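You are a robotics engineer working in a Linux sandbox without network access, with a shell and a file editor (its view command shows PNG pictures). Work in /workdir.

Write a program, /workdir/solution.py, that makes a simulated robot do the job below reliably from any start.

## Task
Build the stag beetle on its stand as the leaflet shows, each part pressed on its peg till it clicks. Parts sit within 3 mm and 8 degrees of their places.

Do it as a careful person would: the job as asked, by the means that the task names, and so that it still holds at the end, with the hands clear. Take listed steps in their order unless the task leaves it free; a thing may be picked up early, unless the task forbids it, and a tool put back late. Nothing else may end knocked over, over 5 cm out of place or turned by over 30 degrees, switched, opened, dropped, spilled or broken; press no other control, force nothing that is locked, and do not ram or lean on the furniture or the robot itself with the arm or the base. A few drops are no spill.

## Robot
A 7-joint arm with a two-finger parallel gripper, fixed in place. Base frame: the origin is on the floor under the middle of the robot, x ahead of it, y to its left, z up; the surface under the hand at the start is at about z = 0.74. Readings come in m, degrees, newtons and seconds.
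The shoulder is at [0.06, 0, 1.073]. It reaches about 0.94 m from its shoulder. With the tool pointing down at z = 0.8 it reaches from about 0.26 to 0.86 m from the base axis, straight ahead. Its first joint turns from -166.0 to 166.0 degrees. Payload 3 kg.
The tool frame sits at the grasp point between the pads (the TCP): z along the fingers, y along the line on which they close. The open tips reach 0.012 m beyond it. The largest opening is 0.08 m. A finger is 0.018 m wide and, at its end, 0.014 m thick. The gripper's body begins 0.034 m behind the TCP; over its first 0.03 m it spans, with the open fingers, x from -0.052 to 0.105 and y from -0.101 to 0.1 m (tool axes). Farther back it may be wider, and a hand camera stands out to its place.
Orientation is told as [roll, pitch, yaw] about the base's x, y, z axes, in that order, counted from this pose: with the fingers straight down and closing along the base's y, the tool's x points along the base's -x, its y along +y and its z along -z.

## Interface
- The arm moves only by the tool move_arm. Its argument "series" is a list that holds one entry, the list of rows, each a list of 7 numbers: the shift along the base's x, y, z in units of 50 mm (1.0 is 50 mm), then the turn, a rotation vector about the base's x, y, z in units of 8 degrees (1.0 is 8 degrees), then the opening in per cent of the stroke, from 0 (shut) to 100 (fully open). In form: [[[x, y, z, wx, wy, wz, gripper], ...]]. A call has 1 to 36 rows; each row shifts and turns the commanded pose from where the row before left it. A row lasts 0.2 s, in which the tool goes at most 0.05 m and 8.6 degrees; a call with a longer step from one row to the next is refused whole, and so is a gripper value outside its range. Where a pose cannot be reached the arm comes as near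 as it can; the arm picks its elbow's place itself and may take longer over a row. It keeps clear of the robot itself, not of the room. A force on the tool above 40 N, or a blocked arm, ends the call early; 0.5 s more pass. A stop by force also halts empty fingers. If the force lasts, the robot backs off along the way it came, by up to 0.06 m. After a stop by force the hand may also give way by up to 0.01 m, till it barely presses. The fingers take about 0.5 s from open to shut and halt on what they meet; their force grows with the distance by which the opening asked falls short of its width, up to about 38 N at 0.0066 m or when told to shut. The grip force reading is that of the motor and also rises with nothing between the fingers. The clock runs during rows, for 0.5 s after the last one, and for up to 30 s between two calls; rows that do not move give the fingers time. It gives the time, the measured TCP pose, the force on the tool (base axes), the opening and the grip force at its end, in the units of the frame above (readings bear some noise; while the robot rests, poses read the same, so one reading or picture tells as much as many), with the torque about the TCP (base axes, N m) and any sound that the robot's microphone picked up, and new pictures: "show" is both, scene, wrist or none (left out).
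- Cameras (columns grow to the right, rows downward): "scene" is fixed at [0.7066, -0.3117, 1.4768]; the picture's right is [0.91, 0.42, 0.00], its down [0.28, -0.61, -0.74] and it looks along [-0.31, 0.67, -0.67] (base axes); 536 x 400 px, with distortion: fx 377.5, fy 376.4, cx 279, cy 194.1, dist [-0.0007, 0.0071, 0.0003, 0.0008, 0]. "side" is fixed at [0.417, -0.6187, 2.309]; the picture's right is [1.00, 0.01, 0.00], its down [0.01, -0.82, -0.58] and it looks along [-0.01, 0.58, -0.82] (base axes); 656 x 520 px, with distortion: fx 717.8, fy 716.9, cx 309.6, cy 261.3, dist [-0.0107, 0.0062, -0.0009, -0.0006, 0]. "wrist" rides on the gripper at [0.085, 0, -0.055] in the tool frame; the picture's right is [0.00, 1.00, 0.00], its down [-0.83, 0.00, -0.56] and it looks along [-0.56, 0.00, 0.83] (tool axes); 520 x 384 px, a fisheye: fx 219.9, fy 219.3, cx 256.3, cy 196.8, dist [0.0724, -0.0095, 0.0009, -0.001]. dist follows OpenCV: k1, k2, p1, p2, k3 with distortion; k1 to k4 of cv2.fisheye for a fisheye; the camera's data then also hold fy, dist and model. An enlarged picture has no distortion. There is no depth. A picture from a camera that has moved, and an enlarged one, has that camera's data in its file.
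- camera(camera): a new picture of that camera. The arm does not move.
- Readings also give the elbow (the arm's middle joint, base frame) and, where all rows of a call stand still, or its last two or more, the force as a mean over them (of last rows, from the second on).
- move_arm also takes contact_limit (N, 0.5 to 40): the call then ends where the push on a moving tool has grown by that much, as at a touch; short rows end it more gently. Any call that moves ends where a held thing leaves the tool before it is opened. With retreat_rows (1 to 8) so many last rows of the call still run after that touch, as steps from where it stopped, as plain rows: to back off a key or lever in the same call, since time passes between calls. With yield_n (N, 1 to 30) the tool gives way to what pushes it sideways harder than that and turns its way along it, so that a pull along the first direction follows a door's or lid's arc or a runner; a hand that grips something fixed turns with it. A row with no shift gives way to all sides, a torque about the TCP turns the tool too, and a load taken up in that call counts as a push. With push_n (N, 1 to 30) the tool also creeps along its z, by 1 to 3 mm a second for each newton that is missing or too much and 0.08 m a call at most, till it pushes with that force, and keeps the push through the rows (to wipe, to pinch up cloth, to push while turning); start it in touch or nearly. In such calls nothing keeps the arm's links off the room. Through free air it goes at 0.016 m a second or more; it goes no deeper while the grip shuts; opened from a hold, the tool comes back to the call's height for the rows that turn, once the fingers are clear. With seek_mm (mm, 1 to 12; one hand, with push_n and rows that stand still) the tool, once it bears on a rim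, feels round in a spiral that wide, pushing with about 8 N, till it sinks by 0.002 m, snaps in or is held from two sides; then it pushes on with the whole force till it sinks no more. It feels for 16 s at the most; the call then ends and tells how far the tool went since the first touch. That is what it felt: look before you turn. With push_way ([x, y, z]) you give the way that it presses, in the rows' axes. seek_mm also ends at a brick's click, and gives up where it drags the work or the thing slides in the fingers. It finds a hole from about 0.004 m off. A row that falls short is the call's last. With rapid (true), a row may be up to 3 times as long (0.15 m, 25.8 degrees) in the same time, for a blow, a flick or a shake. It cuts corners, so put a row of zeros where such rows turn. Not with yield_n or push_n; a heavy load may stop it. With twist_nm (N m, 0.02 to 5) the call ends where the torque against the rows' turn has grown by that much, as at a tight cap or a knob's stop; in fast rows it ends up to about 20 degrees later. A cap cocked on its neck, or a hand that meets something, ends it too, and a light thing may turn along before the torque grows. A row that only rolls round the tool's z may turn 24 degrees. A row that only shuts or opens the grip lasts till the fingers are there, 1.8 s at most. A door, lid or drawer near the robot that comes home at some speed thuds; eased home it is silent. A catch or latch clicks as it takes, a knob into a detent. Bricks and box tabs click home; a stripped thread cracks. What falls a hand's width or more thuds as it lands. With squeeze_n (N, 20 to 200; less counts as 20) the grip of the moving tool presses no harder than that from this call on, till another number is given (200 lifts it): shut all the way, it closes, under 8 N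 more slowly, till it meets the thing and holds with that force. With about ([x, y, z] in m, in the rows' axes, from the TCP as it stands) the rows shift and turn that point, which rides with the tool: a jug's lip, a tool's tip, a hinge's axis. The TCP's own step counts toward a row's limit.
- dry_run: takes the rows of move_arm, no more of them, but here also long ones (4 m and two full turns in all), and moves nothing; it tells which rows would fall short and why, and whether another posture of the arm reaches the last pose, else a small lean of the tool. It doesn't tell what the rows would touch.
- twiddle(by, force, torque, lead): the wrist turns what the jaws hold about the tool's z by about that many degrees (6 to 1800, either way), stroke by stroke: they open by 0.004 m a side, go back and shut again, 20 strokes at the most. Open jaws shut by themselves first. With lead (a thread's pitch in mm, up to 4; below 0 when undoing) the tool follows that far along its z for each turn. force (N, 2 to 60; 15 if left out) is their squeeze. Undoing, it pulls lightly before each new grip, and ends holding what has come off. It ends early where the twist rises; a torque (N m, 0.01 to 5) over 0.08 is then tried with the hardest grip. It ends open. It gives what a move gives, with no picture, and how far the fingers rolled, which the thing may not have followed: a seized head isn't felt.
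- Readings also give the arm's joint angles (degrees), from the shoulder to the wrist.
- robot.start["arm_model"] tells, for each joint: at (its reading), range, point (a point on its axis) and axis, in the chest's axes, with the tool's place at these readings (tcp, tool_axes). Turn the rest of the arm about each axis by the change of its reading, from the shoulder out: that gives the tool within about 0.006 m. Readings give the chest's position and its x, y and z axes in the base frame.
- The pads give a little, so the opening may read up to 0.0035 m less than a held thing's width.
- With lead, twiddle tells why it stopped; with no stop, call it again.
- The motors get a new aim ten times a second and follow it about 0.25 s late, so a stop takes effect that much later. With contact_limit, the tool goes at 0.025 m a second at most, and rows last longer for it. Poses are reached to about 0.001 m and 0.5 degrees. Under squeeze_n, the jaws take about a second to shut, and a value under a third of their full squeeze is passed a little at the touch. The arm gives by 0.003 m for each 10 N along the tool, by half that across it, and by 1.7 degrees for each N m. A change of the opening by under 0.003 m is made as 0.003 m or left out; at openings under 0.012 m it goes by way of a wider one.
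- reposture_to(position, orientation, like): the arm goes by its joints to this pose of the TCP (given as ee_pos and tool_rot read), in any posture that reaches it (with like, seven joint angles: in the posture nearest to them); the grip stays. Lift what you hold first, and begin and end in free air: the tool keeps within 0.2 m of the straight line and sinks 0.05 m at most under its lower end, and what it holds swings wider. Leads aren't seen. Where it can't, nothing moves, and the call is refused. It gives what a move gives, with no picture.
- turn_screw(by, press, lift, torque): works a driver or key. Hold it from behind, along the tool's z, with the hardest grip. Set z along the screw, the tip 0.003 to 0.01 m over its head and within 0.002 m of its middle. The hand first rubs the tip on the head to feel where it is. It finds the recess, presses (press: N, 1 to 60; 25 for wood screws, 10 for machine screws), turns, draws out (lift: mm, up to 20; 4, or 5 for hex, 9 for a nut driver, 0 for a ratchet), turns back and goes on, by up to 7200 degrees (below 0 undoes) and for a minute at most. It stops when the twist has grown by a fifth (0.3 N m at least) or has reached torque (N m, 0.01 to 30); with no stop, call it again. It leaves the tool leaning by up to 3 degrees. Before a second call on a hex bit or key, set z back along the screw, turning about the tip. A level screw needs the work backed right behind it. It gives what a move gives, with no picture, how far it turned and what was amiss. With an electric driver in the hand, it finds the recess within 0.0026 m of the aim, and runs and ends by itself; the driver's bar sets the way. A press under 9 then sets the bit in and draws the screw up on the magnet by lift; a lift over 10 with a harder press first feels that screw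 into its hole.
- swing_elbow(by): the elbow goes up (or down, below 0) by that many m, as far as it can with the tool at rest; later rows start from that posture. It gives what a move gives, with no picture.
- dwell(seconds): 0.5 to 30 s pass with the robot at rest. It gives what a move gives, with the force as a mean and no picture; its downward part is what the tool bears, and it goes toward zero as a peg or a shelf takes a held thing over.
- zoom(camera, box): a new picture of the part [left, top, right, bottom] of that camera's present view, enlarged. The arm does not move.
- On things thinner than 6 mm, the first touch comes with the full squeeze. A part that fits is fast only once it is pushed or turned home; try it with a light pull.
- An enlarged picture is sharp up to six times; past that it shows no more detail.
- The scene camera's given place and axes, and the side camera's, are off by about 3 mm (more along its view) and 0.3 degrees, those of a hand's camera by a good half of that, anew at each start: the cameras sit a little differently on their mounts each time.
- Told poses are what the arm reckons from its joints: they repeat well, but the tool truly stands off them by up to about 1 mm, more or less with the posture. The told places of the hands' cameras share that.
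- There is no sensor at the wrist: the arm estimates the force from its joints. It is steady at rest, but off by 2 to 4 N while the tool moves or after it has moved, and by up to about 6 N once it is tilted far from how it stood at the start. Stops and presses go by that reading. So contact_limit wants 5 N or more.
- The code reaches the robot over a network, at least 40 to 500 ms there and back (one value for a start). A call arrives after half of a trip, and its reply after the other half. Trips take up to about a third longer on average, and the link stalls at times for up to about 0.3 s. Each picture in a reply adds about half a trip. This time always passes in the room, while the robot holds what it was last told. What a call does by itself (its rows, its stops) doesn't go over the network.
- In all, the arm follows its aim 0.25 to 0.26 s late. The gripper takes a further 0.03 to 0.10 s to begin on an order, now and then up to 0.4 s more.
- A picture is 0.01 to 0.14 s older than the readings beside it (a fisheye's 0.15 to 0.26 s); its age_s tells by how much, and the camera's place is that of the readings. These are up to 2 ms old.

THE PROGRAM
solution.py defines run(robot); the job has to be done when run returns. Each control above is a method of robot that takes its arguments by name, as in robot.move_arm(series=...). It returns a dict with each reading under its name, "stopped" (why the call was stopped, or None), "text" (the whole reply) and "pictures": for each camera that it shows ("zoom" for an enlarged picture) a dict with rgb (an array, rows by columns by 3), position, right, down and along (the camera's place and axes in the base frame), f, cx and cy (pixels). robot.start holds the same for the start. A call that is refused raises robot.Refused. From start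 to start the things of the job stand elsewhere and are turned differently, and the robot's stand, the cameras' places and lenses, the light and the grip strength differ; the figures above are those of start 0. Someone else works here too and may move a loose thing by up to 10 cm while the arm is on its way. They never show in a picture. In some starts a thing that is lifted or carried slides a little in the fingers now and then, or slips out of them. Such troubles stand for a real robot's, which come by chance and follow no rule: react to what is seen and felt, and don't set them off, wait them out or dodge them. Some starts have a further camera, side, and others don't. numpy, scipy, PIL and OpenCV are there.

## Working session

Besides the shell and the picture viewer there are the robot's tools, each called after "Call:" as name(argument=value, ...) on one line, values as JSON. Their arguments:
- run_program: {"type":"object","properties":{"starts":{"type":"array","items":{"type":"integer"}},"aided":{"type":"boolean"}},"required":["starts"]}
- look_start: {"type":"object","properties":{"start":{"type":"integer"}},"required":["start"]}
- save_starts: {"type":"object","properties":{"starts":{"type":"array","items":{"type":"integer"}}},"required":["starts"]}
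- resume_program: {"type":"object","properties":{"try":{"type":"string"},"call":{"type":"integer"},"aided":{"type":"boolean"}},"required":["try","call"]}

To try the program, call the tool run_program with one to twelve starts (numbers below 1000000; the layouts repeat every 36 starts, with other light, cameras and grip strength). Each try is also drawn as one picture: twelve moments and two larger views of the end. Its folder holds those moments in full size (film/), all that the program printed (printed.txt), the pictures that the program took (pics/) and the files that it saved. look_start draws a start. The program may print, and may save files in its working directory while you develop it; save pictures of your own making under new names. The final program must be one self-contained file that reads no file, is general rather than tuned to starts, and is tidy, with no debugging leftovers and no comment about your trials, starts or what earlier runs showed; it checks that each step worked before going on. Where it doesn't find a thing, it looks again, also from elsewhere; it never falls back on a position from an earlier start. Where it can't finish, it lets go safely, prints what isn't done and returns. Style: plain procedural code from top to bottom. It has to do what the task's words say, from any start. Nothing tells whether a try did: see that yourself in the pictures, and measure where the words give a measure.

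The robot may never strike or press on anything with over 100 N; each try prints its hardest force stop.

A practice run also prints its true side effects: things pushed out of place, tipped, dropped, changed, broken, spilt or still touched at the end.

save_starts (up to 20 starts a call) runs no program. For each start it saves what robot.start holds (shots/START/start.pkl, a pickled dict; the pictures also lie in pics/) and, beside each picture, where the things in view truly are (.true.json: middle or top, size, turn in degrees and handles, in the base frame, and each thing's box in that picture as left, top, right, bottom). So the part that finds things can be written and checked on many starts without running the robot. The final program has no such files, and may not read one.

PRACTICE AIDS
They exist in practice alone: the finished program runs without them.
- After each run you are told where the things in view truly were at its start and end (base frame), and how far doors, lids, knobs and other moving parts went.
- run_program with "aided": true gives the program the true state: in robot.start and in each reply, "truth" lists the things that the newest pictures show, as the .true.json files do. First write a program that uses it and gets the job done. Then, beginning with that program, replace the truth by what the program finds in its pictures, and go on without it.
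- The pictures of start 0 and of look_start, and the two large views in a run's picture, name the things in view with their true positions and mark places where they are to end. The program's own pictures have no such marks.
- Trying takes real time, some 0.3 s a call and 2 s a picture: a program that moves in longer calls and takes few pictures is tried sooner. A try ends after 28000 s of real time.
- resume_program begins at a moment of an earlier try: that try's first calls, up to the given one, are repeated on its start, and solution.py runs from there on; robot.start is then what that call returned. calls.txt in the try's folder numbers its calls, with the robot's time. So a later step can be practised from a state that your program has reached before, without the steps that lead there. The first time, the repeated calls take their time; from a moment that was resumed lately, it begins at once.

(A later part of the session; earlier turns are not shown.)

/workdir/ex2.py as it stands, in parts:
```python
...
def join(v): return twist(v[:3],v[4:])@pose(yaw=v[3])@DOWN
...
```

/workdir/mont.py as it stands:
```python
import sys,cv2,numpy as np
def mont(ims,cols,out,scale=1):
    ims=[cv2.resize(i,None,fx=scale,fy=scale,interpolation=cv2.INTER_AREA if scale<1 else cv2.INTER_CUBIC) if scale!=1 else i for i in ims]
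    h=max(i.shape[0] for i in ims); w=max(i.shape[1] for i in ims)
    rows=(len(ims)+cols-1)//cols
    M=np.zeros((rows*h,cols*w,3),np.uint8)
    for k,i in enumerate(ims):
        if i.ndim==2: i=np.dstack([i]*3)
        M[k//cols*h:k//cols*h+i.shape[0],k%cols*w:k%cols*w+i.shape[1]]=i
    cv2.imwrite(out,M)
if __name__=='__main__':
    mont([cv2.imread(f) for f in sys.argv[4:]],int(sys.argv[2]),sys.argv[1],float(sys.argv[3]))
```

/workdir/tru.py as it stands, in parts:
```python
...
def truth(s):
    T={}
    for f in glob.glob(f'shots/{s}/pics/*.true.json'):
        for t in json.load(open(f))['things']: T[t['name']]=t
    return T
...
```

Call:
resume_program(try="016_start24", call=30, aided=true)

```text
start 24: the program ran to its end; ended at 130 s after 64 calls; force stops 1, the hardest at 40 N; side effects: none; picture: runs/018_start24/film.png
truly, at the start (base frame, m): beetle stand middle [0.469, 0.439, 0.762], turned -53.0 degrees; beetle abdomen middle [0.639, 0.104, 0.751], turned -30.0 degrees; beetle thorax middle [0.042, 0.654, 0.759], turned -103.0 degrees; neck shield middle [0.748, 0.152, 0.754], turned 105.0 degrees; beetle head middle [0.162, 0.628, 0.752], turned 128.0 degrees; name plate middle [0.664, 0.022, 0.747], turned 28.0 degrees; left front leg middle [0.352, 0.519, 0.746], turned -26.0 degrees; left middle leg middle [0.214, 0.525, 0.746], turned -46.0 degrees; left hind leg middle [0.296, 0.365, 0.746], turned -135.0 degrees; left jaw middle [0.164, 0.466, 0.746], turned 54.0 degrees; left feeler middle [0.332, 0.677, 0.746], turned -18.0 degrees; left wing middle [0.42, 0.606, 0.745], turned -50.0 degrees; left wing case middle [0.303, 0.834, 0.748], turned -19.0 degrees; right front leg middle [0.545, 0.32, 0.746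], turned -47.0 degrees; right middle leg middle [0.568, 0.181, 0.746], turned -41.0 degrees; right hind leg middle [0.375, 0.244, 0.746], turned -2.0 degrees
truly, at the end (base frame, m): beetle stand middle [0.469, 0.439, 0.762], turned -53.0 degrees; beetle abdomen middle [0.639, 0.104, 0.751], turned -30.0 degrees; beetle thorax middle [0.042, 0.654, 0.759], turned -103.0 degrees; neck shield middle [0.748, 0.152, 0.754], turned 105.0 degrees; beetle head middle [0.183, 0.649, 0.752], turned 128.0 degrees; name plate middle [0.664, 0.022, 0.747], turned 28.0 degrees; left front leg middle [0.34, 0.506, 0.746], turned -29.0 degrees; left middle leg middle [0.22, 0.532, 0.746], turned -47.0 degrees; left hind leg middle [0.279, 0.422, 0.746], turned -134.0 degrees; left jaw middle [0.153, 0.48, 0.746], turned 53.0 degrees; left feeler middle [0.308, 0.653, 0.746], turned -22.0 degrees; left wing middle [0.388, 0.606, 0.745], turned -49.0 degrees; left wing case middle [0.254, 0.785, 0.748], turned -19.0 degrees; right front leg middle [0.545, 0.32, 0.746], turned -47.0 degrees; right middle leg middle [0.568, 0.181, 0.746], turned -41.0 degrees; right hind leg middle [0.375, 0.244, 0.746], turned -2.0 degrees
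left wing 85  press [-0.7 -0.1  6. ] 0.5 end [1.5 1.  5.6] [-16.1 -16.1   0.5] moved (array([-17., -17.,   0.]), 1.0, 0)
left wing 85  press [-0.8 -1.8  7. ] 2.5 end [ 1.8 -2.1  5.4] [-15.9  18.6   2.2] moved (array([-15.,  17.,   0.]), 0.0, 0)
left wing case -55  press [-1.  -1.4  5.9] -0.2 end [ 2.4 -0.6  4.4] [-48.7 -47.2  -0.3] moved (array([-49., -49.,   0.]), 0.0, 0)
left middle leg 85  press [-0.2 -0.4 -0. ] 0.0 end [-0.2 -0.5 -0.4] [19.8 23.1 -1.3] moved (array([6., 7., 0.]), -1.0, 0)
left hind leg 85  press [-1.3  0.6 -0.2] 0.5 end [-0.2  0.7 -0. ] [-22.6  22.1   0.5] moved (array([0., 0., 0.]), 0.0, 0)
left jaw 85  press [-1.7 -1.4  5.3] 0.0 end [ 0.2 -1.   7.9] [-17.   17.2   0. ] moved (array([-11.,  14.,   0.]), -1.0, 0)
left front leg 65  press [-1.9  0.6  6.6] 0.2 end [2.2 2.6 6.4] [-16.7 -17.8   0.5] moved (array([-12., -13.,   0.]), -3.0, 0)
left feeler 85  press [0.1 0.7 4.6] 0.4 end [1.  2.  6.7] [-28.3 -28.2   0.4] moved (array([-24., -24.,   0.]), -3.0, 0)
head 85  press [ 0.4 -0.1  5.3] 0.9 end [-2.1 -0.9  5.6] [21.5 20.8  0.8] moved (array([21., 21.,  0.]), 0.0, 0)
```

```bash
cd /workdir && sed -n 50,80p runs/018_start24/calls.txt; ls runs/018_start24 runs/018_start24/pics | head -60
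```

```text
50 74.0 s move_arm
51 75.4 s move_arm
52 75.5 s camera
53 82.5 s move_arm
54 83.7 s move_arm
55 83.7 s camera
56 85.5 s move_arm
57 87.3 s move_arm
58 88.7 s move_arm
59 88.7 s camera
60 91.0 s move_arm
61 92.1 s move_arm
62 92.2 s camera
63 93.7 s move_arm
64 95.4 s move_arm
65 96.8 s move_arm
66 96.8 s camera
67 98.9 s move_arm
68 100.0 s move_arm
69 100.1 s camera
70 101.9 s move_arm
71 103.6 s move_arm
72 105.0 s move_arm
73 105.0 s camera
74 107.4 s move_arm
75 108.5 s move_arm
76 108.6 s camera
77 110.4 s move_arm
78 112.2 s move_arm
79 113.5 s move_arm
80 113.5 s camera
runs/018_start24:
calls.txt
film
film.png
pics
printed.txt
solution.py

runs/018_start24/pics:
039_zoom.json
039_zoom.png
042_wrist.json
042_wrist.png
047_wrist.json
047_wrist.png
051_wrist.json
051_wrist.png
055_wrist.json
055_wrist.png
061_wrist.json
061_wrist.png
066_wrist.json
066_wrist.png
070_wrist.json
070_wrist.png
075_wrist.json
075_wrist.png
078_wrist.json
078_wrist.png
083_wrist.json
083_wrist.png
087_wrist.json
087_wrist.png
092_wrist.json
092_wrist.png
095_wrist.json
095_wrist.png
100_wrist.json
100_wrist.png
103_wrist.json
103_wrist.png
108_wrist.json
108_wrist.png
112_wrist.json
112_wrist.png
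116_wrist.json
116_wrist.png
```

View /workdir/runs/018_start24/film.png

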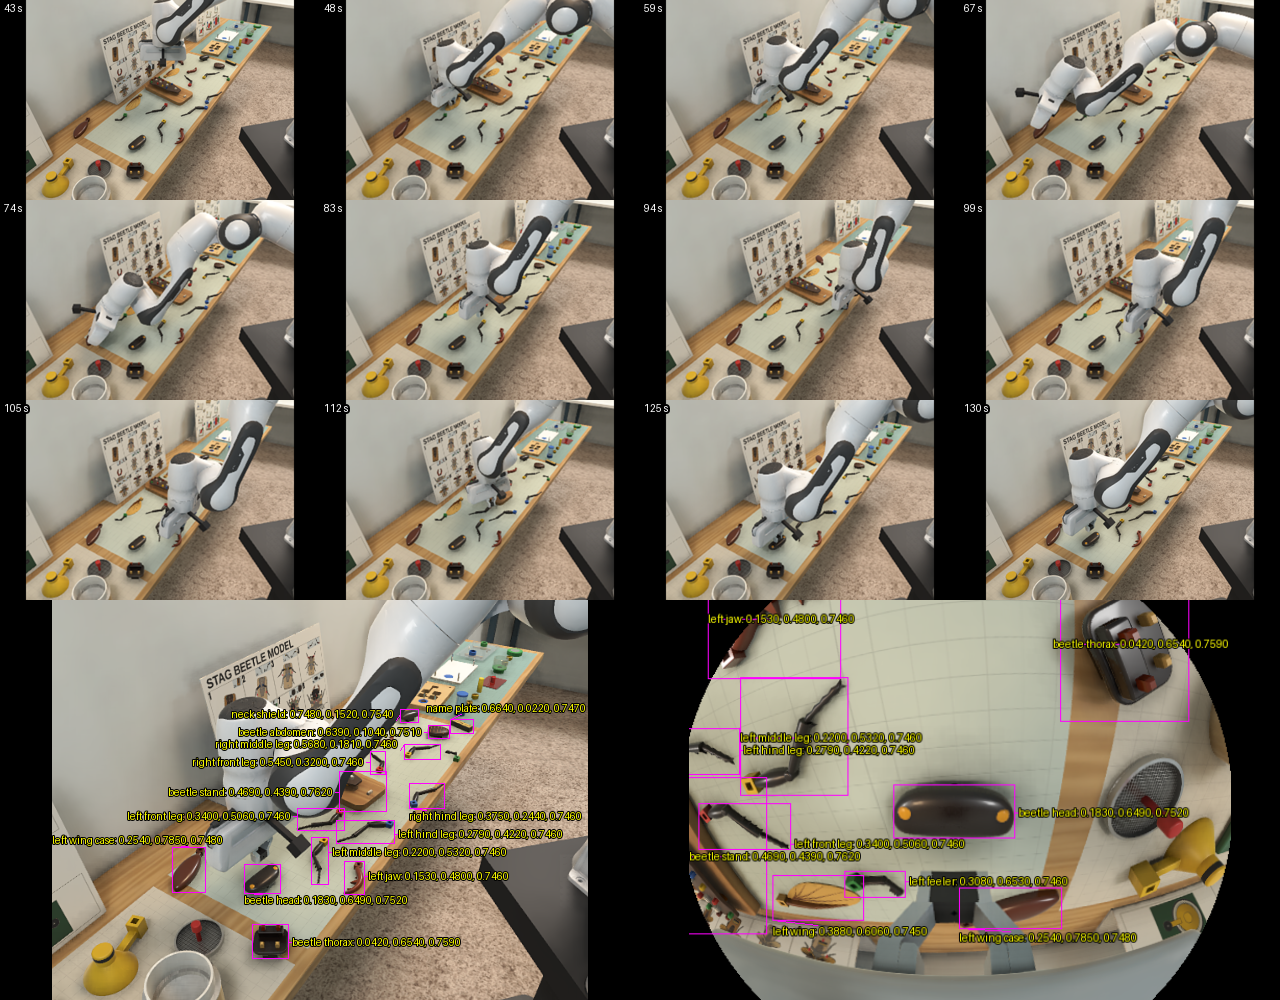

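```bash
cd /workdir && sed -n 28,50p runs/018_start24/calls.txt | tr '\n' ';'; python3 mont.py v/a.png 3 0.9 runs/018_start24/pics/0{61,66,70,75,78,83}_wrist.png; python3 mont.py v/b.png 2 1 runs/018_start24/film/*{03,04}*.png 2>/dev/null; ls runs/018_start24/film
```

```text
28 40.1 s zoom;29 42.5 s move_arm;30 42.6 s zoom;31 45.3 s move_arm;32 46.5 s move_arm;33 46.5 s camera;34 48.5 s move_arm;35 50.2 s move_arm;36 51.6 s move_arm;37 51.7 s camera;38 53.2 s move_arm;39 54.4 s move_arm;40 54.4 s camera;41 56.2 s move_arm;42 58.0 s move_arm;43 59.3 s move_arm;44 59.4 s camera;45 67.3 s move_arm;46 68.1 s move_arm;47 69.2 s move_arm;48 69.3 s camera;49 71.3 s move_arm;50 74.0 s move_arm;00_43s.png
01_48s.png
02_59s.png
03_67s.png
04_74s.png
05_83s.png
06_94s.png
07_99s.png
08_105s.png
09_112s.png
10_125s.png
11_130s.png
```

View /workdir/v/a.png

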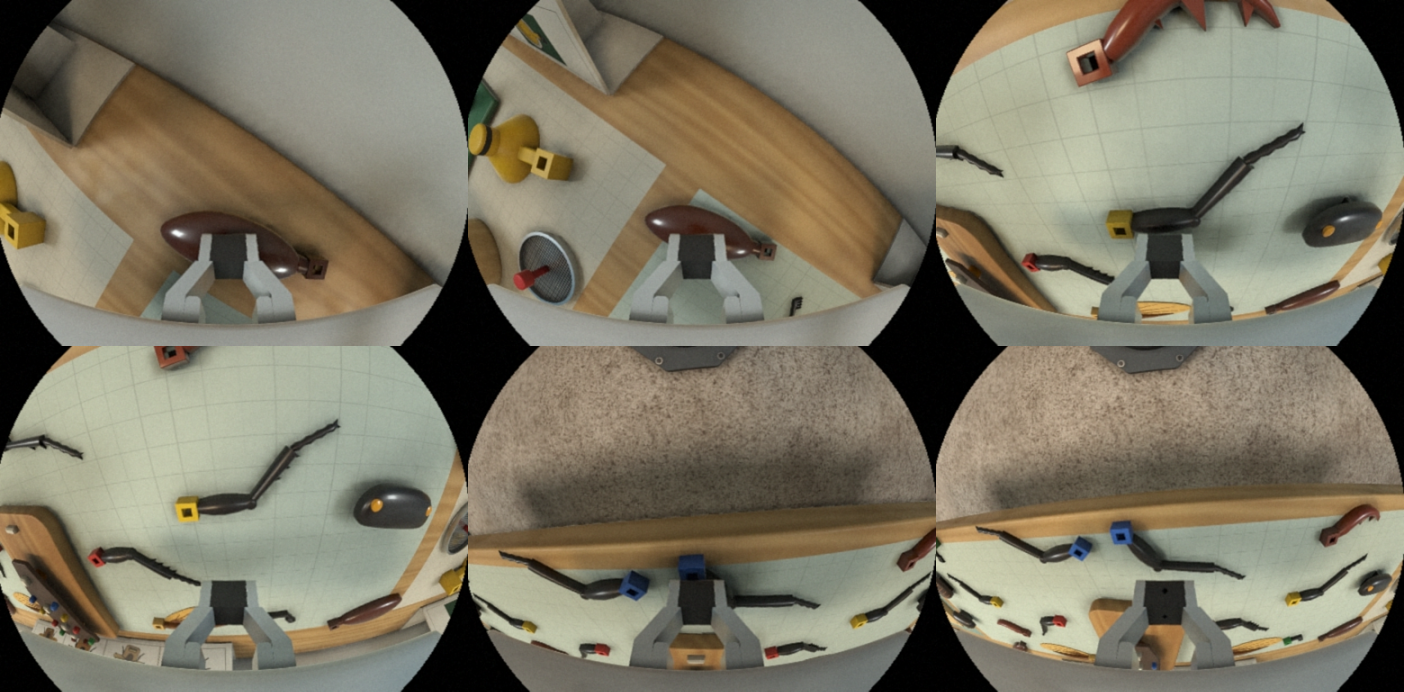

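```bash
cd /workdir && cat > dev_log.py <<'E'


import pickle, time as _time, sys as _sys
_LOG = open("trace.txt", "w"); _VIEWS = []; _JOB = {}
def dlog(*a):
    print(*a, file=_LOG, flush=True)
class Spy:
    def __init__(self, robot):
        self._r = robot; self.start = robot.start; self.Refused = robot.Refused; self.n = 0; self.truth = {}
    def __getattr__(self, name):
        def call(**kw):
            r = getattr(self._r, name)(**kw); self.n += 1
            f = _sys._getframe(1); chain = []
            while f and len(chain) < 4 and f.f_code.co_name != "run":
                if f.f_code.co_name not in ("move", "wrapped", "<listcomp>"): chain.append(f.f_code.co_name)
                f = f.f_back
            s = f"#{self.n} {name} {'<'.join(chain[:3])}"
            if "series" in kw: s += f" rows{len(kw['series'][0])} " + " ".join(f"{k}={v}" for k, v in kw.items() if k != "series")
            if "ee_pos" in r and name != "zoom":
                s += f" t{r['t']:.0f} p{np.round(np.array(r['ee_pos']) * 1e3, 1).tolist()} F{np.round(r.get('mean force', r['wrist_force']), 1).tolist()} w{r['grip_width'] * 1e3:.1f} q{[int(q) for q in r['joint angles']]}"
            if r.get("heard"): s += f" HEARD {r['heard']}"
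            if r["stopped"]: s += f" STOP {str(r['stopped'])[:110]}"
            if "out of reach" in r["text"]: s += " OUTOFREACH"
            for t in r.get("truth", []):
                now = (*np.round(np.array(t["centre"]) * 1e3).astype(int).tolist(), int(t["yaw"]), t["tilt"]); old = self.truth.get(t["name"], now)
                if np.abs(np.subtract(now, old)).max() > 1: s += f" [{t['name']} {now}]"
                if np.abs(np.subtract(now, old)).max() > 1 or t["name"] not in self.truth: self.truth[t["name"]] = now
            dlog(s)
            return r
        return call
_run = run
def run(robot):
    _run(Spy(robot))
E
cat src/[a-g]_*.py ex6.py dev_log.py > solution.py
```

```text
(no output)
```

Call:
resume_program(try="016_start24", call=30, aided=true)

```text
start 24: the program ran to its end; ended at 130 s after 64 calls; force stops 0; side effects: none; picture: runs/019_start24/film.png
truly, at the start (base frame, m): beetle stand middle [0.469, 0.439, 0.762], turned -53.0 degrees; beetle abdomen middle [0.639, 0.104, 0.751], turned -30.0 degrees; beetle thorax middle [0.042, 0.654, 0.759], turned -103.0 degrees; neck shield middle [0.748, 0.152, 0.754], turned 105.0 degrees; beetle head middle [0.162, 0.628, 0.752], turned 128.0 degrees; name plate middle [0.664, 0.022, 0.747], turned 28.0 degrees; left front leg middle [0.352, 0.519, 0.746], turned -26.0 degrees; left middle leg middle [0.214, 0.525, 0.746], turned -46.0 degrees; left hind leg middle [0.296, 0.365, 0.746], turned -135.0 degrees; left jaw middle [0.164, 0.466, 0.746], turned 54.0 degrees; left feeler middle [0.332, 0.677, 0.746], turned -18.0 degrees; left wing middle [0.42, 0.606, 0.745], turned -50.0 degrees; left wing case middle [0.303, 0.834, 0.748], turned -19.0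 degrees; right front leg middle [0.545, 0.32, 0.746], turned -47.0 degrees; right middle leg middle [0.568, 0.181, 0.746], turned -41.0 degrees; right hind leg middle [0.375, 0.244, 0.746], turned -2.0 degrees
truly, at the end (base frame, m): beetle stand middle [0.469, 0.439, 0.762], turned -53.0 degrees; beetle abdomen middle [0.639, 0.104, 0.751], turned -30.0 degrees; beetle thorax middle [0.042, 0.654, 0.759], turned -103.0 degrees; neck shield middle [0.748, 0.152, 0.754], turned 105.0 degrees; beetle head middle [0.184, 0.649, 0.752], turned 128.0 degrees; name plate middle [0.664, 0.022, 0.747], turned 28.0 degrees; left front leg middle [0.344, 0.51, 0.746], turned -26.0 degrees; left middle leg middle [0.218, 0.53, 0.746], turned -46.0 degrees; left hind leg middle [0.287, 0.376, 0.746], turned -136.0 degrees; left jaw middle [0.217, 0.437, 0.746], turned 58.0 degrees; left feeler middle [0.323, 0.668, 0.746], turned -20.0 degrees; left wing middle [0.388, 0.606, 0.745], turned -49.0 degrees; left wing case middle [0.253, 0.785, 0.748], turned -19.0 degrees; right front leg middle [0.545, 0.32, 0.746], turned -47.0 degrees; right middle leg middle [0.568, 0.181, 0.746], turned -41.0 degrees; right hind leg middle [0.375, 0.244, 0.746], turned -2.0 degrees
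left wing 85  press [-1.   0.9  5.2] 0.6 end [0.1 1.4 5.4] [-16.4 -16.5   0.6] moved (array([-16., -17.,   0.]), 1.0, 0)
left wing 85  press [-0.5 -3.7  7.7] 2.9 end [ 1.6 -3.1  5.9] [-16.8  18.6   2.3] moved (array([-16.,  17.,   0.]), 0.0, 0)
left wing case -55  press [-1.2 -0.2  6.2] -0.1 end [ 1.3 -0.3  4.3] [-48.9 -47.8  -0.1] moved (array([-50., -49.,   0.]), 0.0, 0)
left middle leg 85  press [-1.1 -0.6  0.2] -0.1 end [-1.2 -1.1 -0.3] [20.5 22.5 -1. ] moved (array([4., 5., 0.]), 0.0, 0)
left hind leg 85  press [-1.2 -0.3  1.2] 0.5 end [ 1.8 -1.4  3.4] [-22.1  22.    0.4] moved (array([-9., 11.,  0.]), -1.0, 0)
left jaw 85  press [1.2 0.9 0.4] -0.8 end [-0.8  0.9  0.5] [-18.4  18.5  -0.8] moved (array([0., 0., 0.]), 0.0, 0)
left front leg 65  press [0.4 1.8 2.8] 0.4 end [1.  2.1 4.6] [-17.6 -16.9   0.2] moved (array([-8., -9.,  0.]), 0.0, 0)
left feeler 85  press [0.4 0.9 2.1] 0.5 end [0.2 0.6 0.5] [-28.7 -27.6  -0.5] moved (array([-9., -9.,  0.]), -1.0, 0)
head 85  press [0.2 0.7 3.1] 0.9 end [-2.6 -0.2  3.9] [21.8 22.3  0.8] moved (array([22., 21.,  0.]), 0.0, 0)
```

```bash
cd /workdir && grep -E "STOP|\[(left|right|beetle|neck|name)|OUTOF" runs/019_start24/trace.txt | cut -c1-260; sed -n 22,40p runs/019_start24/trace.txt | cut -c1-170
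```

```text
#5 move_arm  rows6  t50 p[395.5, 601.5, 754.3] F[0.5, -0.1, 6.3] w0.0 q[60, 50, 0, 90, 0, 38, 21] [left wing (404, 589, 745, -49, 0)]
#12 move_arm  rows6  t58 p[383.9, 623.6, 757.6] F[1.6, -3.2, 8.3] w0.0 q[66, 49, -4, 96, -4, 23, 28] [left wing (389, 606, 745, -49, 0)]
#20 move_arm  rows11  t74 p[244.7, 788.8, 770.8] F[2.1, -0.6, 4.4] w0.0 q[55, 68, 23, 72, -67, 8, -138] [left wing case (254, 785, 748, -19, 0)]
#27 move_arm  rows6  t87 p[265.4, 548.5, 762.9] F[-0.5, -2.1, 1.6] w0.0 q[69, 36, 0, 117, 0, 26, 29] [left middle leg (218, 530, 746, -46, 0)]
#34 move_arm  rows6  t96 p[286.0, 333.0, 763.3] F[1.5, -2.2, 5.2] w0.0 q[58, 20, -1, 152, 3, 7, 13] [left hind leg (287, 376, 746, -136, 0)]
#37 move_arm travel rows7  t99 p[159.5, 461.1, 809.8] F[-0.7, -0.1, 0.7] w0.0 q[76, 17, 1, 142, -1, 20, 38] [left jaw (217, 437, 746, 58, 0)]
#48 move_arm  rows6  t112 p[345.4, 457.4, 765.1] F[2.1, -0.9, 6.0] w0.0 q[56, 34, 0, 117, 13, 42, 24] [left front leg (343, 509, 752, -29, 15)]
#49 move_arm  rows4  t114 p[344.7, 457.5, 808.9] F[0.6, -0.6, 0.6] w0.0 q[56, 29, 0, 118, 12, 46, 26] [left front leg (344, 510, 746, -26, 0)]
#55 move_arm  rows7  t121 p[315.9, 634.7, 764.0] F[0.3, -0.5, 1.3] w0.0 q[74, 46, -6, 101, -4, 21, 34] [left feeler (323, 668, 746, -20, 0)]
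#62 move_arm  rows6  t129 p[183.6, 650.9, 776.7] F[-1.3, -1.9, 4.2] w0.0 q[80, 44, 0, 99, 0, 36, 38] [beetle head (184, 650, 752, 128, 0)]
#22 camera 
#23 move_arm travel rows32  t82 p[243.6, 526.6, 810.4] F[0.8, 0.6, 0.8] w0.0 q[70, 26, 0, 124, 0, 28, 31]
#24 move_arm  rows3  t84 p[243.8, 527.4, 771.2] F[0.7, -1.0, 1.9] w0.0 q[70, 32, 0, 123, 0, 24, 31]
#25 camera 
#26 move_arm  rows6  t85 p[243.9, 527.8, 763.8] F[-0.4, -1.6, 2.1] w0.0 q[70, 33, 0, 123, 0, 23, 31]
#27 move_arm  rows6  t87 p[265.4, 548.5, 762.9] F[-0.5, -2.1, 1.6] w0.0 q[69, 36, 0, 117, 0, 26, 29] [left middle leg (218, 530, 746, -46, 0)]
#28 move_arm  rows4  t88 p[265.0, 548.0, 807.9] F[-1.3, -2.7, -0.5] w0.0 q[68, 30, 0, 118, 0, 30, 29]
#29 camera 
#30 move_arm travel rows8  t91 p[306.9, 312.1, 809.4] F[0.3, -0.8, 0.4] w0.0 q[52, 10, -1, 155, 0, 14, 11]
#31 move_arm  rows3  t92 p[306.8, 311.6, 770.9] F[-0.2, -0.9, 1.8] w0.0 q[52, 18, 0, 154, 0, 7, 11]
#32 camera 
#33 move_arm  rows6  t94 p[307.2, 311.9, 763.4] F[-1.4, -1.2, 3.1] w0.0 q[52, 19, 0, 153, 0, 6, 11]
#34 move_arm  rows6  t96 p[286.0, 333.0, 763.3] F[1.5, -2.2, 5.2] w0.0 q[58, 20, -1, 152, 3, 7, 13] [left hind leg (287, 376, 746, -136, 0)]
#35 move_arm  rows4  t97 p[286.0, 333.0, 807.0] F[0.3, -1.8, 1.8] w0.0 q[59, 11, -3, 154, 2, 14, 14]
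#36 camera 
#37 move_arm travel rows7  t99 p[159.5, 461.1, 809.8] F[-0.7, -0.1, 0.7] w0.0 q[76, 17, 1, 142, -1, 20, 38] [left jaw (217, 437, 746, 58, 0)]
#38 move_arm  rows3  t100 p[159.9, 461.0, 771.2] F[0.6, -2.0, 1.0] w0.0 q[76, 24, 1, 140, -2, 15, 39]
#39 camera 
#40 move_arm  rows6  t102 p[159.6, 461.0, 762.8] F[1.7, -1.2, 1.4] w0.0 q[76, 25, 1, 140, -2, 14, 39]
```

```bash
cd /workdir; ls; wc -l src/*; cat src/a_geom.py src/b_shapes.py
```

```text
b_shapes.bak
base.py
cal.py
cal16.pkl
cal7.pkl
cal7b.pkl
dev_log.py
dv.py
ex1.py
ex2.py
ex3.py
ex4.py
ex5.py
ex6.py
f_legs.py
f_rest.py
f_stand.py
geo.py
hand.txt
mat0.py
mats.pkl
mont.py
pics
prim.py
refit.py
runs
shots
solution.py
src
start0
sv.pkl
sv2.pkl
t1.py
t10.py
t11.py
t12.py
t13.py
t2.py
t3.py
t4.py
t5.py
t6.py
t7.py
t8.py
t9.py
tru.py
v
   57 src/a_geom.py
  175 src/b_shapes.py
  209 src/c_see.py
  228 src/d_arm.py
  193 src/e_find.py
  177 src/f_survey.py
  115 src/g_plan.py
 1154 total
"""Builds the stag beetle on its stand. Lengths are in mm, angles in degrees, poses are 4x4 matrices."""
import cv2
import numpy as np
from scipy import ndimage
from scipy.interpolate import CubicSpline
from scipy.spatial import ConvexHull, KDTree
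from scipy.spatial.transform import Rotation
from scipy.stats import theilslopes


# ---------------------------------------------------------------- poses

def pose(x=0.0, y=0.0, z=0.0, yaw=0.0):
    c, s = np.cos(np.radians(yaw)), np.sin(np.radians(yaw))
    return np.array([[c, -s, 0, x], [s, c, 0, y], [0, 0, 1, z], [0, 0, 0, 1.0]])


def twist(shift=(0, 0, 0), turn=(0, 0, 0)):
    T = pose(*shift)
    T[:3, :3] = cv2.Rodrigues(np.radians(np.asarray(turn, float)))[0]
    return T


def inverse(T):
    return np.linalg.inv(T)


def apply(T, points):
    return np.asarray(points, float) @ T[:3, :3].T + T[:3, 3]


def rotation_of(T):
    return Rotation.from_matrix(T[:3, :3]).as_rotvec(degrees=True)


def yaw_of(T):
    return np.degrees(np.arctan2(T[1, 0] - T[0, 1], T[0, 0] + T[1, 1]))


def tilt_of(T):
    return np.degrees(np.arccos(np.clip(T[2, 2], -1, 1)))


def raised(T, dz):
    return pose(0, 0, dz) @ T


def wrap(angle):
    return (angle + 180) % 360 - 180


DOWN = np.diag([-1.0, 1.0, -1.0, 1.0])


def hand_pose(x, y, z, yaw, lean=0.0, roll=0.0):
    """Fingers down, the camera behind them as seen along yaw; lean tips the wrist ahead."""
    return pose(x, y, z, yaw) @ twist(turn=(roll, 0, 0)) @ twist(turn=(0, lean, 0)) @ DOWN


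# ---------------------------------------------------------------- shapes
# A shape is a list of coloured convex solids. A part's origin is the mouth of its socket, and
# its axes are the stand's when it sits in its place: x to the right, y towards the head.

def prism(outline, levels):
    """Stacks copies of an outline at the (height, scale) levels."""
    outline = np.asarray(outline, float)
    middle = (outline.max(0) + outline.min(0)) / 2
    return np.vstack([np.c_[middle + (outline - middle) * k, np.full(len(outline), z)] for z, k in levels])


def block(x, y, sx, sy, z0, z1):
    return prism([(x + a * sx / 2, y + b * sy / 2) for a in (-1, 1) for b in (-1, 1)], [(z0, 1), (z1, 1)])


def peg(x, y, sx, sy, z0, z1):
    return np.vstack([block(x, y, sx, sy, z0, z1 - 2), block(x, y, sx - 2.4, sy - 2.4, z0, z1)])


def rounded(x, y, sx, sy, r):
    a = np.radians(np.arange(0, 91, 22.5))
    corner = np.c_[sx / 2 - r + r * np.cos(a), sy / 2 - r + r * np.sin(a)]
    return np.vstack([corner, corner[::-1] * (-1, 1), -corner, corner[::-1] * (1, -1)]) + (x, y)


def knob(x, y, r, z0, z1):
    return prism(rounded(x, y, 2 * r, 2 * r, r), [(z0, 1), (z1 - 1, 1), (z1, 0.6)])


def both_sides(half):
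    return half + [(-x, y) for x, y in half[::-1] if x]


def smooth(outline):
    n = len(outline)
    return CubicSpline(np.arange(n + 1), outline + outline[:1], bc_type="periodic")(np.arange(3 * n) / 3)


def limb(colour, stations):
    """Upright sides and a round back, through the (x, y, half width, height) stations."""
    stations = np.array(stations, float)
    way = np.gradient(stations[:, :2], axis=0)
    way /= np.linalg.norm(way, axis=1, keepdims=True)
    a = np.radians(np.arange(0, 181, 30))
    across, up = np.r_[1, np.cos(a), -1], np.r_[0, 0.55 + 0.45 * np.sin(a), 0]
    rings = [np.c_[x - dy * w * across, y + dx * w * across, h * up] for (x, y, w, h), (dx, dy) in zip(stations, way)]
    return [(colour, np.vstack(pair)) for pair in zip(rings, rings[1:])]


def stripe(colour, half, r):
    """A thin square band along a path and its mirror image."""
    path = [(-x, y, z) for x, y, z in half[:0:-1]] + half
    rings = [[(x, y + a, z + b) for a in (-r, r) for b in (-r, r)] for x, y, z in path]
    return [(colour, np.vstack(pair)) for pair in zip(rings, rings[1:])]


def hub(colour):
    return [(colour, block(0, 0, 14, 14, 0, 11)), ("hole", block(0, 0, 6.6, 6.6, 10.9, 11.05))]


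def leg(colour, thigh, knee, shin, foot):
    return hub(colour) + limb("black", thigh) + [("black", knob(*knee))] + limb("black", shin) + limb("black", foot)


LIMB_PEGS = {"hind leg": ("blue", 20, -4), "middle leg": ("yellow", 20, 20), "front leg": ("red", 20, 51),
             "jaw": ("rust", 11.5, 94), "feeler": ("green", 28, 82)}
BODY_PEGS = {"abdomen": -42, "thorax": 8, "neck shield": 51, "head": 76}
DECK = 36

RIGHT_PARTS = {
    "hind leg": leg("blue",
                    [(6.7, -3.9, 3.6, 10.3), (13.9, -8.1, 5.3, 11.7), (21.6, -12.7, 6.0, 12.2), (29.2, -17.2, 5.4, 11.1),
                     (36.1, -21.3, 3.9, 9.5)], (37.7, -22.2, 4.0, 0, 9.1),
                    [(38.5, -26.3, 2.5, 8.2), (47.2, -70.2, 3.9, 7.8)], [(47.6, -70.7, 1.9, 4.9), (67.5, -101.4, 1.9, 3.6)]),
    "middle leg": leg("yellow",
                      [(6.9, -0.5, 3.8, 9.9), (14.9, -0.8, 5.3, 11.8), (23.7, -1.4, 6.1, 12.0), (32.4, -1.9, 5.3, 11.2),
                       (40.4, -2.3, 3.9, 9.2)], (41.8, -2.4, 4.0, 0, 9.1),
                      [(44.1, -5.3, 2.5, 8.2), (67.4, -36.4, 3.9, 8.0)], [(67.8, -36.6, 1.9, 5.1), (96.5, -53.3, 1.8, 3.7)]),
    "front leg": leg("red",
                     [(6.7, 1.8, 3.5, 10.4), (13.1, 3.5, 5.0, 12.0), (20.4, 5.5, 5.9, 12.7), (27.9, 7.6, 5.2, 11.8),
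                      (34.0, 9.2, 3.8, 10.1)], (36.0, 9.8, 4.0, 0, 9.4),
                     [(37.7, 13.4, 2.4, 8.6), (54.0, 47.7, 3.8, 8.2)], [(54.3, 48.1, 1.9, 5.1), (72.5, 71.4, 1.9, 3.7)]),
    "jaw": hub("rust")
    + limb("rust", [(0.8, 6.2, 4.6, 11.1), (9.2, 18.4, 6.0, 12.4), (16.3, 30.8, 5.5, 11.7), (17.8, 41.8, 4.9, 11.3),
                    (16.2, 52.1, 4.1, 10.1), (9.1, 64.8, 3.6, 7.6), (-1.8, 72.5, 0.7, 4.2)])
    + limb("rust", [(12.8, 39.8, 4.0, 11.1), (-0.1, 43.0, 0.3, 2.8)]) + limb("rust", [(12.1, 55.9, 1.8, 5.8), (-0.5, 58.3, 0.6, 3.6)]),
    "feeler": leg("green", [(6.7, 2.6, 2.3, 9.2), (25.9, 10.3, 2.3, 8.2)], (27.0, 10.7, 2.8, 0, 8.4),
                  [(27.5, 13.3, 1.8, 6.2), (29.0, 25.8, 1.7, 5.8)], [(25.6, 25.9, 4.7, 6.8), (27.5, 37.1, 5.0, 4.7)]),
    "wing": hub("amber")
    + limb("rust", [(6.9, 1.0, 3.3, 11.0), (45.0, 4.5, 3.1, 8.3), (74.0, 1.2, 1.7, 6.2), (96.7, -3.7, 1.0, 3.0)])
    + [("amber", prism(smooth([(7.7, -3.2), (29.8, 0.3), (59.8, 1.9), (90.4, 0), (108.8, -7.9), (117.4, -21.2),
                               (103.9, -35.1), (75.0, -41.0), (47.7, -37.0), (22.4, -20.9)]), [(0, 1), (1.8, 1)]))],
    "wing case": hub("rust") + limb("rust", [(7.2, 0.1, 4.7, 10.6), (16.0, 1.5, 5.8, 10.4)])
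    + [("rust", prism(smooth([(11.5, 0.8), (22.2, 14.4), (44.6, 24.6), (71.9, 28.0), (93.9, 21.2), (104.8, 10.7),
                              (94.7, -0.2), (72.4, -9.0), (44.1, -11.9), (20.9, -8.6)]),
                      [(0, 1), (8.0, 1), (11.2, 0.94), (14.0, 0.57), (16.0, 0.20)]))],
}

MIDDLE_PARTS = {
    "thorax": [("black", block(0, 0, 23.8, 37.9, 0, 12.6)),
               ("black", prism(rounded(0, 0, 55.4, 47.5, 11.4), [(12.6, 1), (17, 1), (18, 0.97)])),
               ("black", block(0, 13.0, 38.6, 14.8, 18, 29.3))]
    + [("amber", peg(x, -12.0, 6, 6, 18, 27.2)) for x in (-12, 12)]
    + [("rust", peg(x, 13.0, 6, 6, 29.5, 38.7)) for x in (-12, 12)],
    "abdomen": [("brown", block(0, 0, 30.5, 35.7, 0, 8.8)),
                ("brown", prism(smooth(both_sides([(0, 25.2), (16.8, 22.3), (22.9, 13.2), (23.6, -1.4), (19.6, -18.3),
                                                   (10.1, -30.6), (0, -34.4)])),
                                [(8.0, 1), (15.5, 1), (17.9, 0.91), (20.5, 0.60), (22.0, 0.20)]))],
    "head": [("black", block(0, 0, 29.3, 17.8, 0, 11.9)), ("black", block(0, 15.4, 3.3, 16.7, 0, 11.5)),
             ("black", prism(smooth(both_sides([(0, 26.3), (22.3, 24.0), (33.9, 17.0), (38.6, 7.1), (36.5, -4.0),
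                                                (24.6, -7.7), (0, -8.4)])),
                             [(11.0, 1), (17.6, 1), (20.1, 0.94), (22.6, 0.73), (24.0, 0.30)]))]
    + [("amber", knob(x, 11.7, 4.4, 20.5, 22.8)) for x in (-29.3, 29.3)],
    "neck shield": [("black", block(0, 0, 23.4, 20.4, 0, 11.2)),
                    ("black", prism(smooth(both_sides([(0, 12.2), (18.4, 11.3), (28.0, 7.1), (30.4, -3.1),
                                                       (28.3, -12.1), (20.2, -17.1), (0, -18.4)])),
                                    [(11.0, 1), (17.6, 1), (22.0, 0.91), (24.0, 0.79), (27.0, 0.30)]))]
    + stripe("yellow", [(0, -13.7, 25.7), (18.0, -13.7, 24.6), (27.0, -13.7, 20.3)], 1.0),
    "name plate": [("black", block(0, 0, 63.6, 17.7, 0, 14.6)), ("label", block(0, 0, 59.9, 14.0, 15, 15.2))],
}

STAND = ([("wood", prism(rounded(0, 0, 110, 225, 20), [(0, 1), (18, 1)])),
          ("brown", prism(both_sides([(14, -64), (27.5, -13), (28.5, 57), (28.5, 72)]), [(31, 1), (DECK, 1)])),
          ("brown", prism(both_sides([(28.5, 57), (35, 72), (35, 89), (19, 101)]), [(31, 1), (DECK, 1)])),
          ("white", peg(0, -95, 16, 6, 18, 24.5))]
         + [(colour, peg(s * x, y, 6, 6, DECK, DECK + 9)) for colour, x, y in LIMB_PEGS.values() for s in (-1, 1)]
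         + [("white", peg(0, y, 8, 10, DECK, DECK + 8)) for y in BODY_PEGS.values()])

FINGER = [("black", block(0, 5, 18.6, 10, -8.5, 12.2)), ("grey", block(0, 12, 18.6, 4.6, -8.5, 12.2)),
          ("grey", np.vstack([block(0, 11, 19, 8, -8, -6), block(0, 14, 22, 26, -40, -24)]))]


def solid(colour, corners):
    hull = ConvexHull(corners)
    corners = corners[hull.vertices]
    middle = (corners.max(0) + corners.min(0)) / 2
    return {"colour": colour, "corners": corners, "planes": np.unique(hull.equations.round(5), axis=0),
            "faces": hull.points[hull.simplices], "middle": middle,
            "radius": np.linalg.norm(corners - middle, axis=1).max()}


def surface_points(shape, spacing):
    """The corners and points strewn over the faces, about a spacing apart."""
    faces = np.vstack([s["faces"] for s in shape])
    area = np.linalg.norm(np.cross(faces[:, 1] - faces[:, 0], faces[:, 2] - faces[:, 0]), axis=1) / 2
    chance = np.random.default_rng(0)
    faces = faces[chance.choice(len(faces), int(area.sum() / spacing ** 2), p=area / area.sum())]
    strewn = np.einsum("ij,ijk->ik", chance.dirichlet((1, 1, 1), len(faces)), faces)
    return np.vstack([strewn] + [s["corners"] for s in shape])


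SHAPES = {name: [solid(*s) for s in solids]
          for name, solids in {**MIDDLE_PARTS, "bare stand": STAND, "finger": FINGER}.items()}
SEATS = {"name plate": pose(0, -95, 18), **{name: pose(0, y, DECK) for name, y in BODY_PEGS.items()}}
RIGHT_SEATS = {"wing": (12, -4, 54), "wing case": (12, 21, 65.5),
               **{kind: (x, y, DECK) for kind, (_, x, y) in LIMB_PEGS.items()}}
for kind, solids in RIGHT_PARTS.items():
    for side, sign in (("left", -1), ("right", 1)):
        SHAPES[f"{side} {kind}"] = [solid(colour, corners * (sign, 1, 1)) for colour, corners in solids]
        SEATS[f"{side} {kind}"] = pose(*np.multiply(RIGHT_SEATS[kind], (sign, 1, 1)))
SURFACES = {name: surface_points(shape, 1.6) for name, shape in SHAPES.items()}

ORDER = ["left hind leg", "right hind leg", "left middle leg", "right middle leg", "left front leg",
         "right front leg", "left jaw", "right jaw", "left feeler", "right feeler", "thorax", "abdomen", "head",
         "neck shield", "name plate", "left wing", "right wing", "left wing case", "right wing case"]


def shape_stand(fitted):
    """Makes the shape called "stand" that of the bare stand with these parts on it."""
    SHAPES["stand"] = SHAPES["bare stand"] + [solid(s["colour"], apply(SEATS[name], s["corners"]))
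                                              for name in fitted for s in SHAPES[name]]
    SURFACES["stand"] = np.vstack([SURFACES["bare stand"][SURFACES["bare stand"][:, 2] > 9]]
                                  + [apply(SEATS[name], SURFACES[name]) for name in fitted])
```

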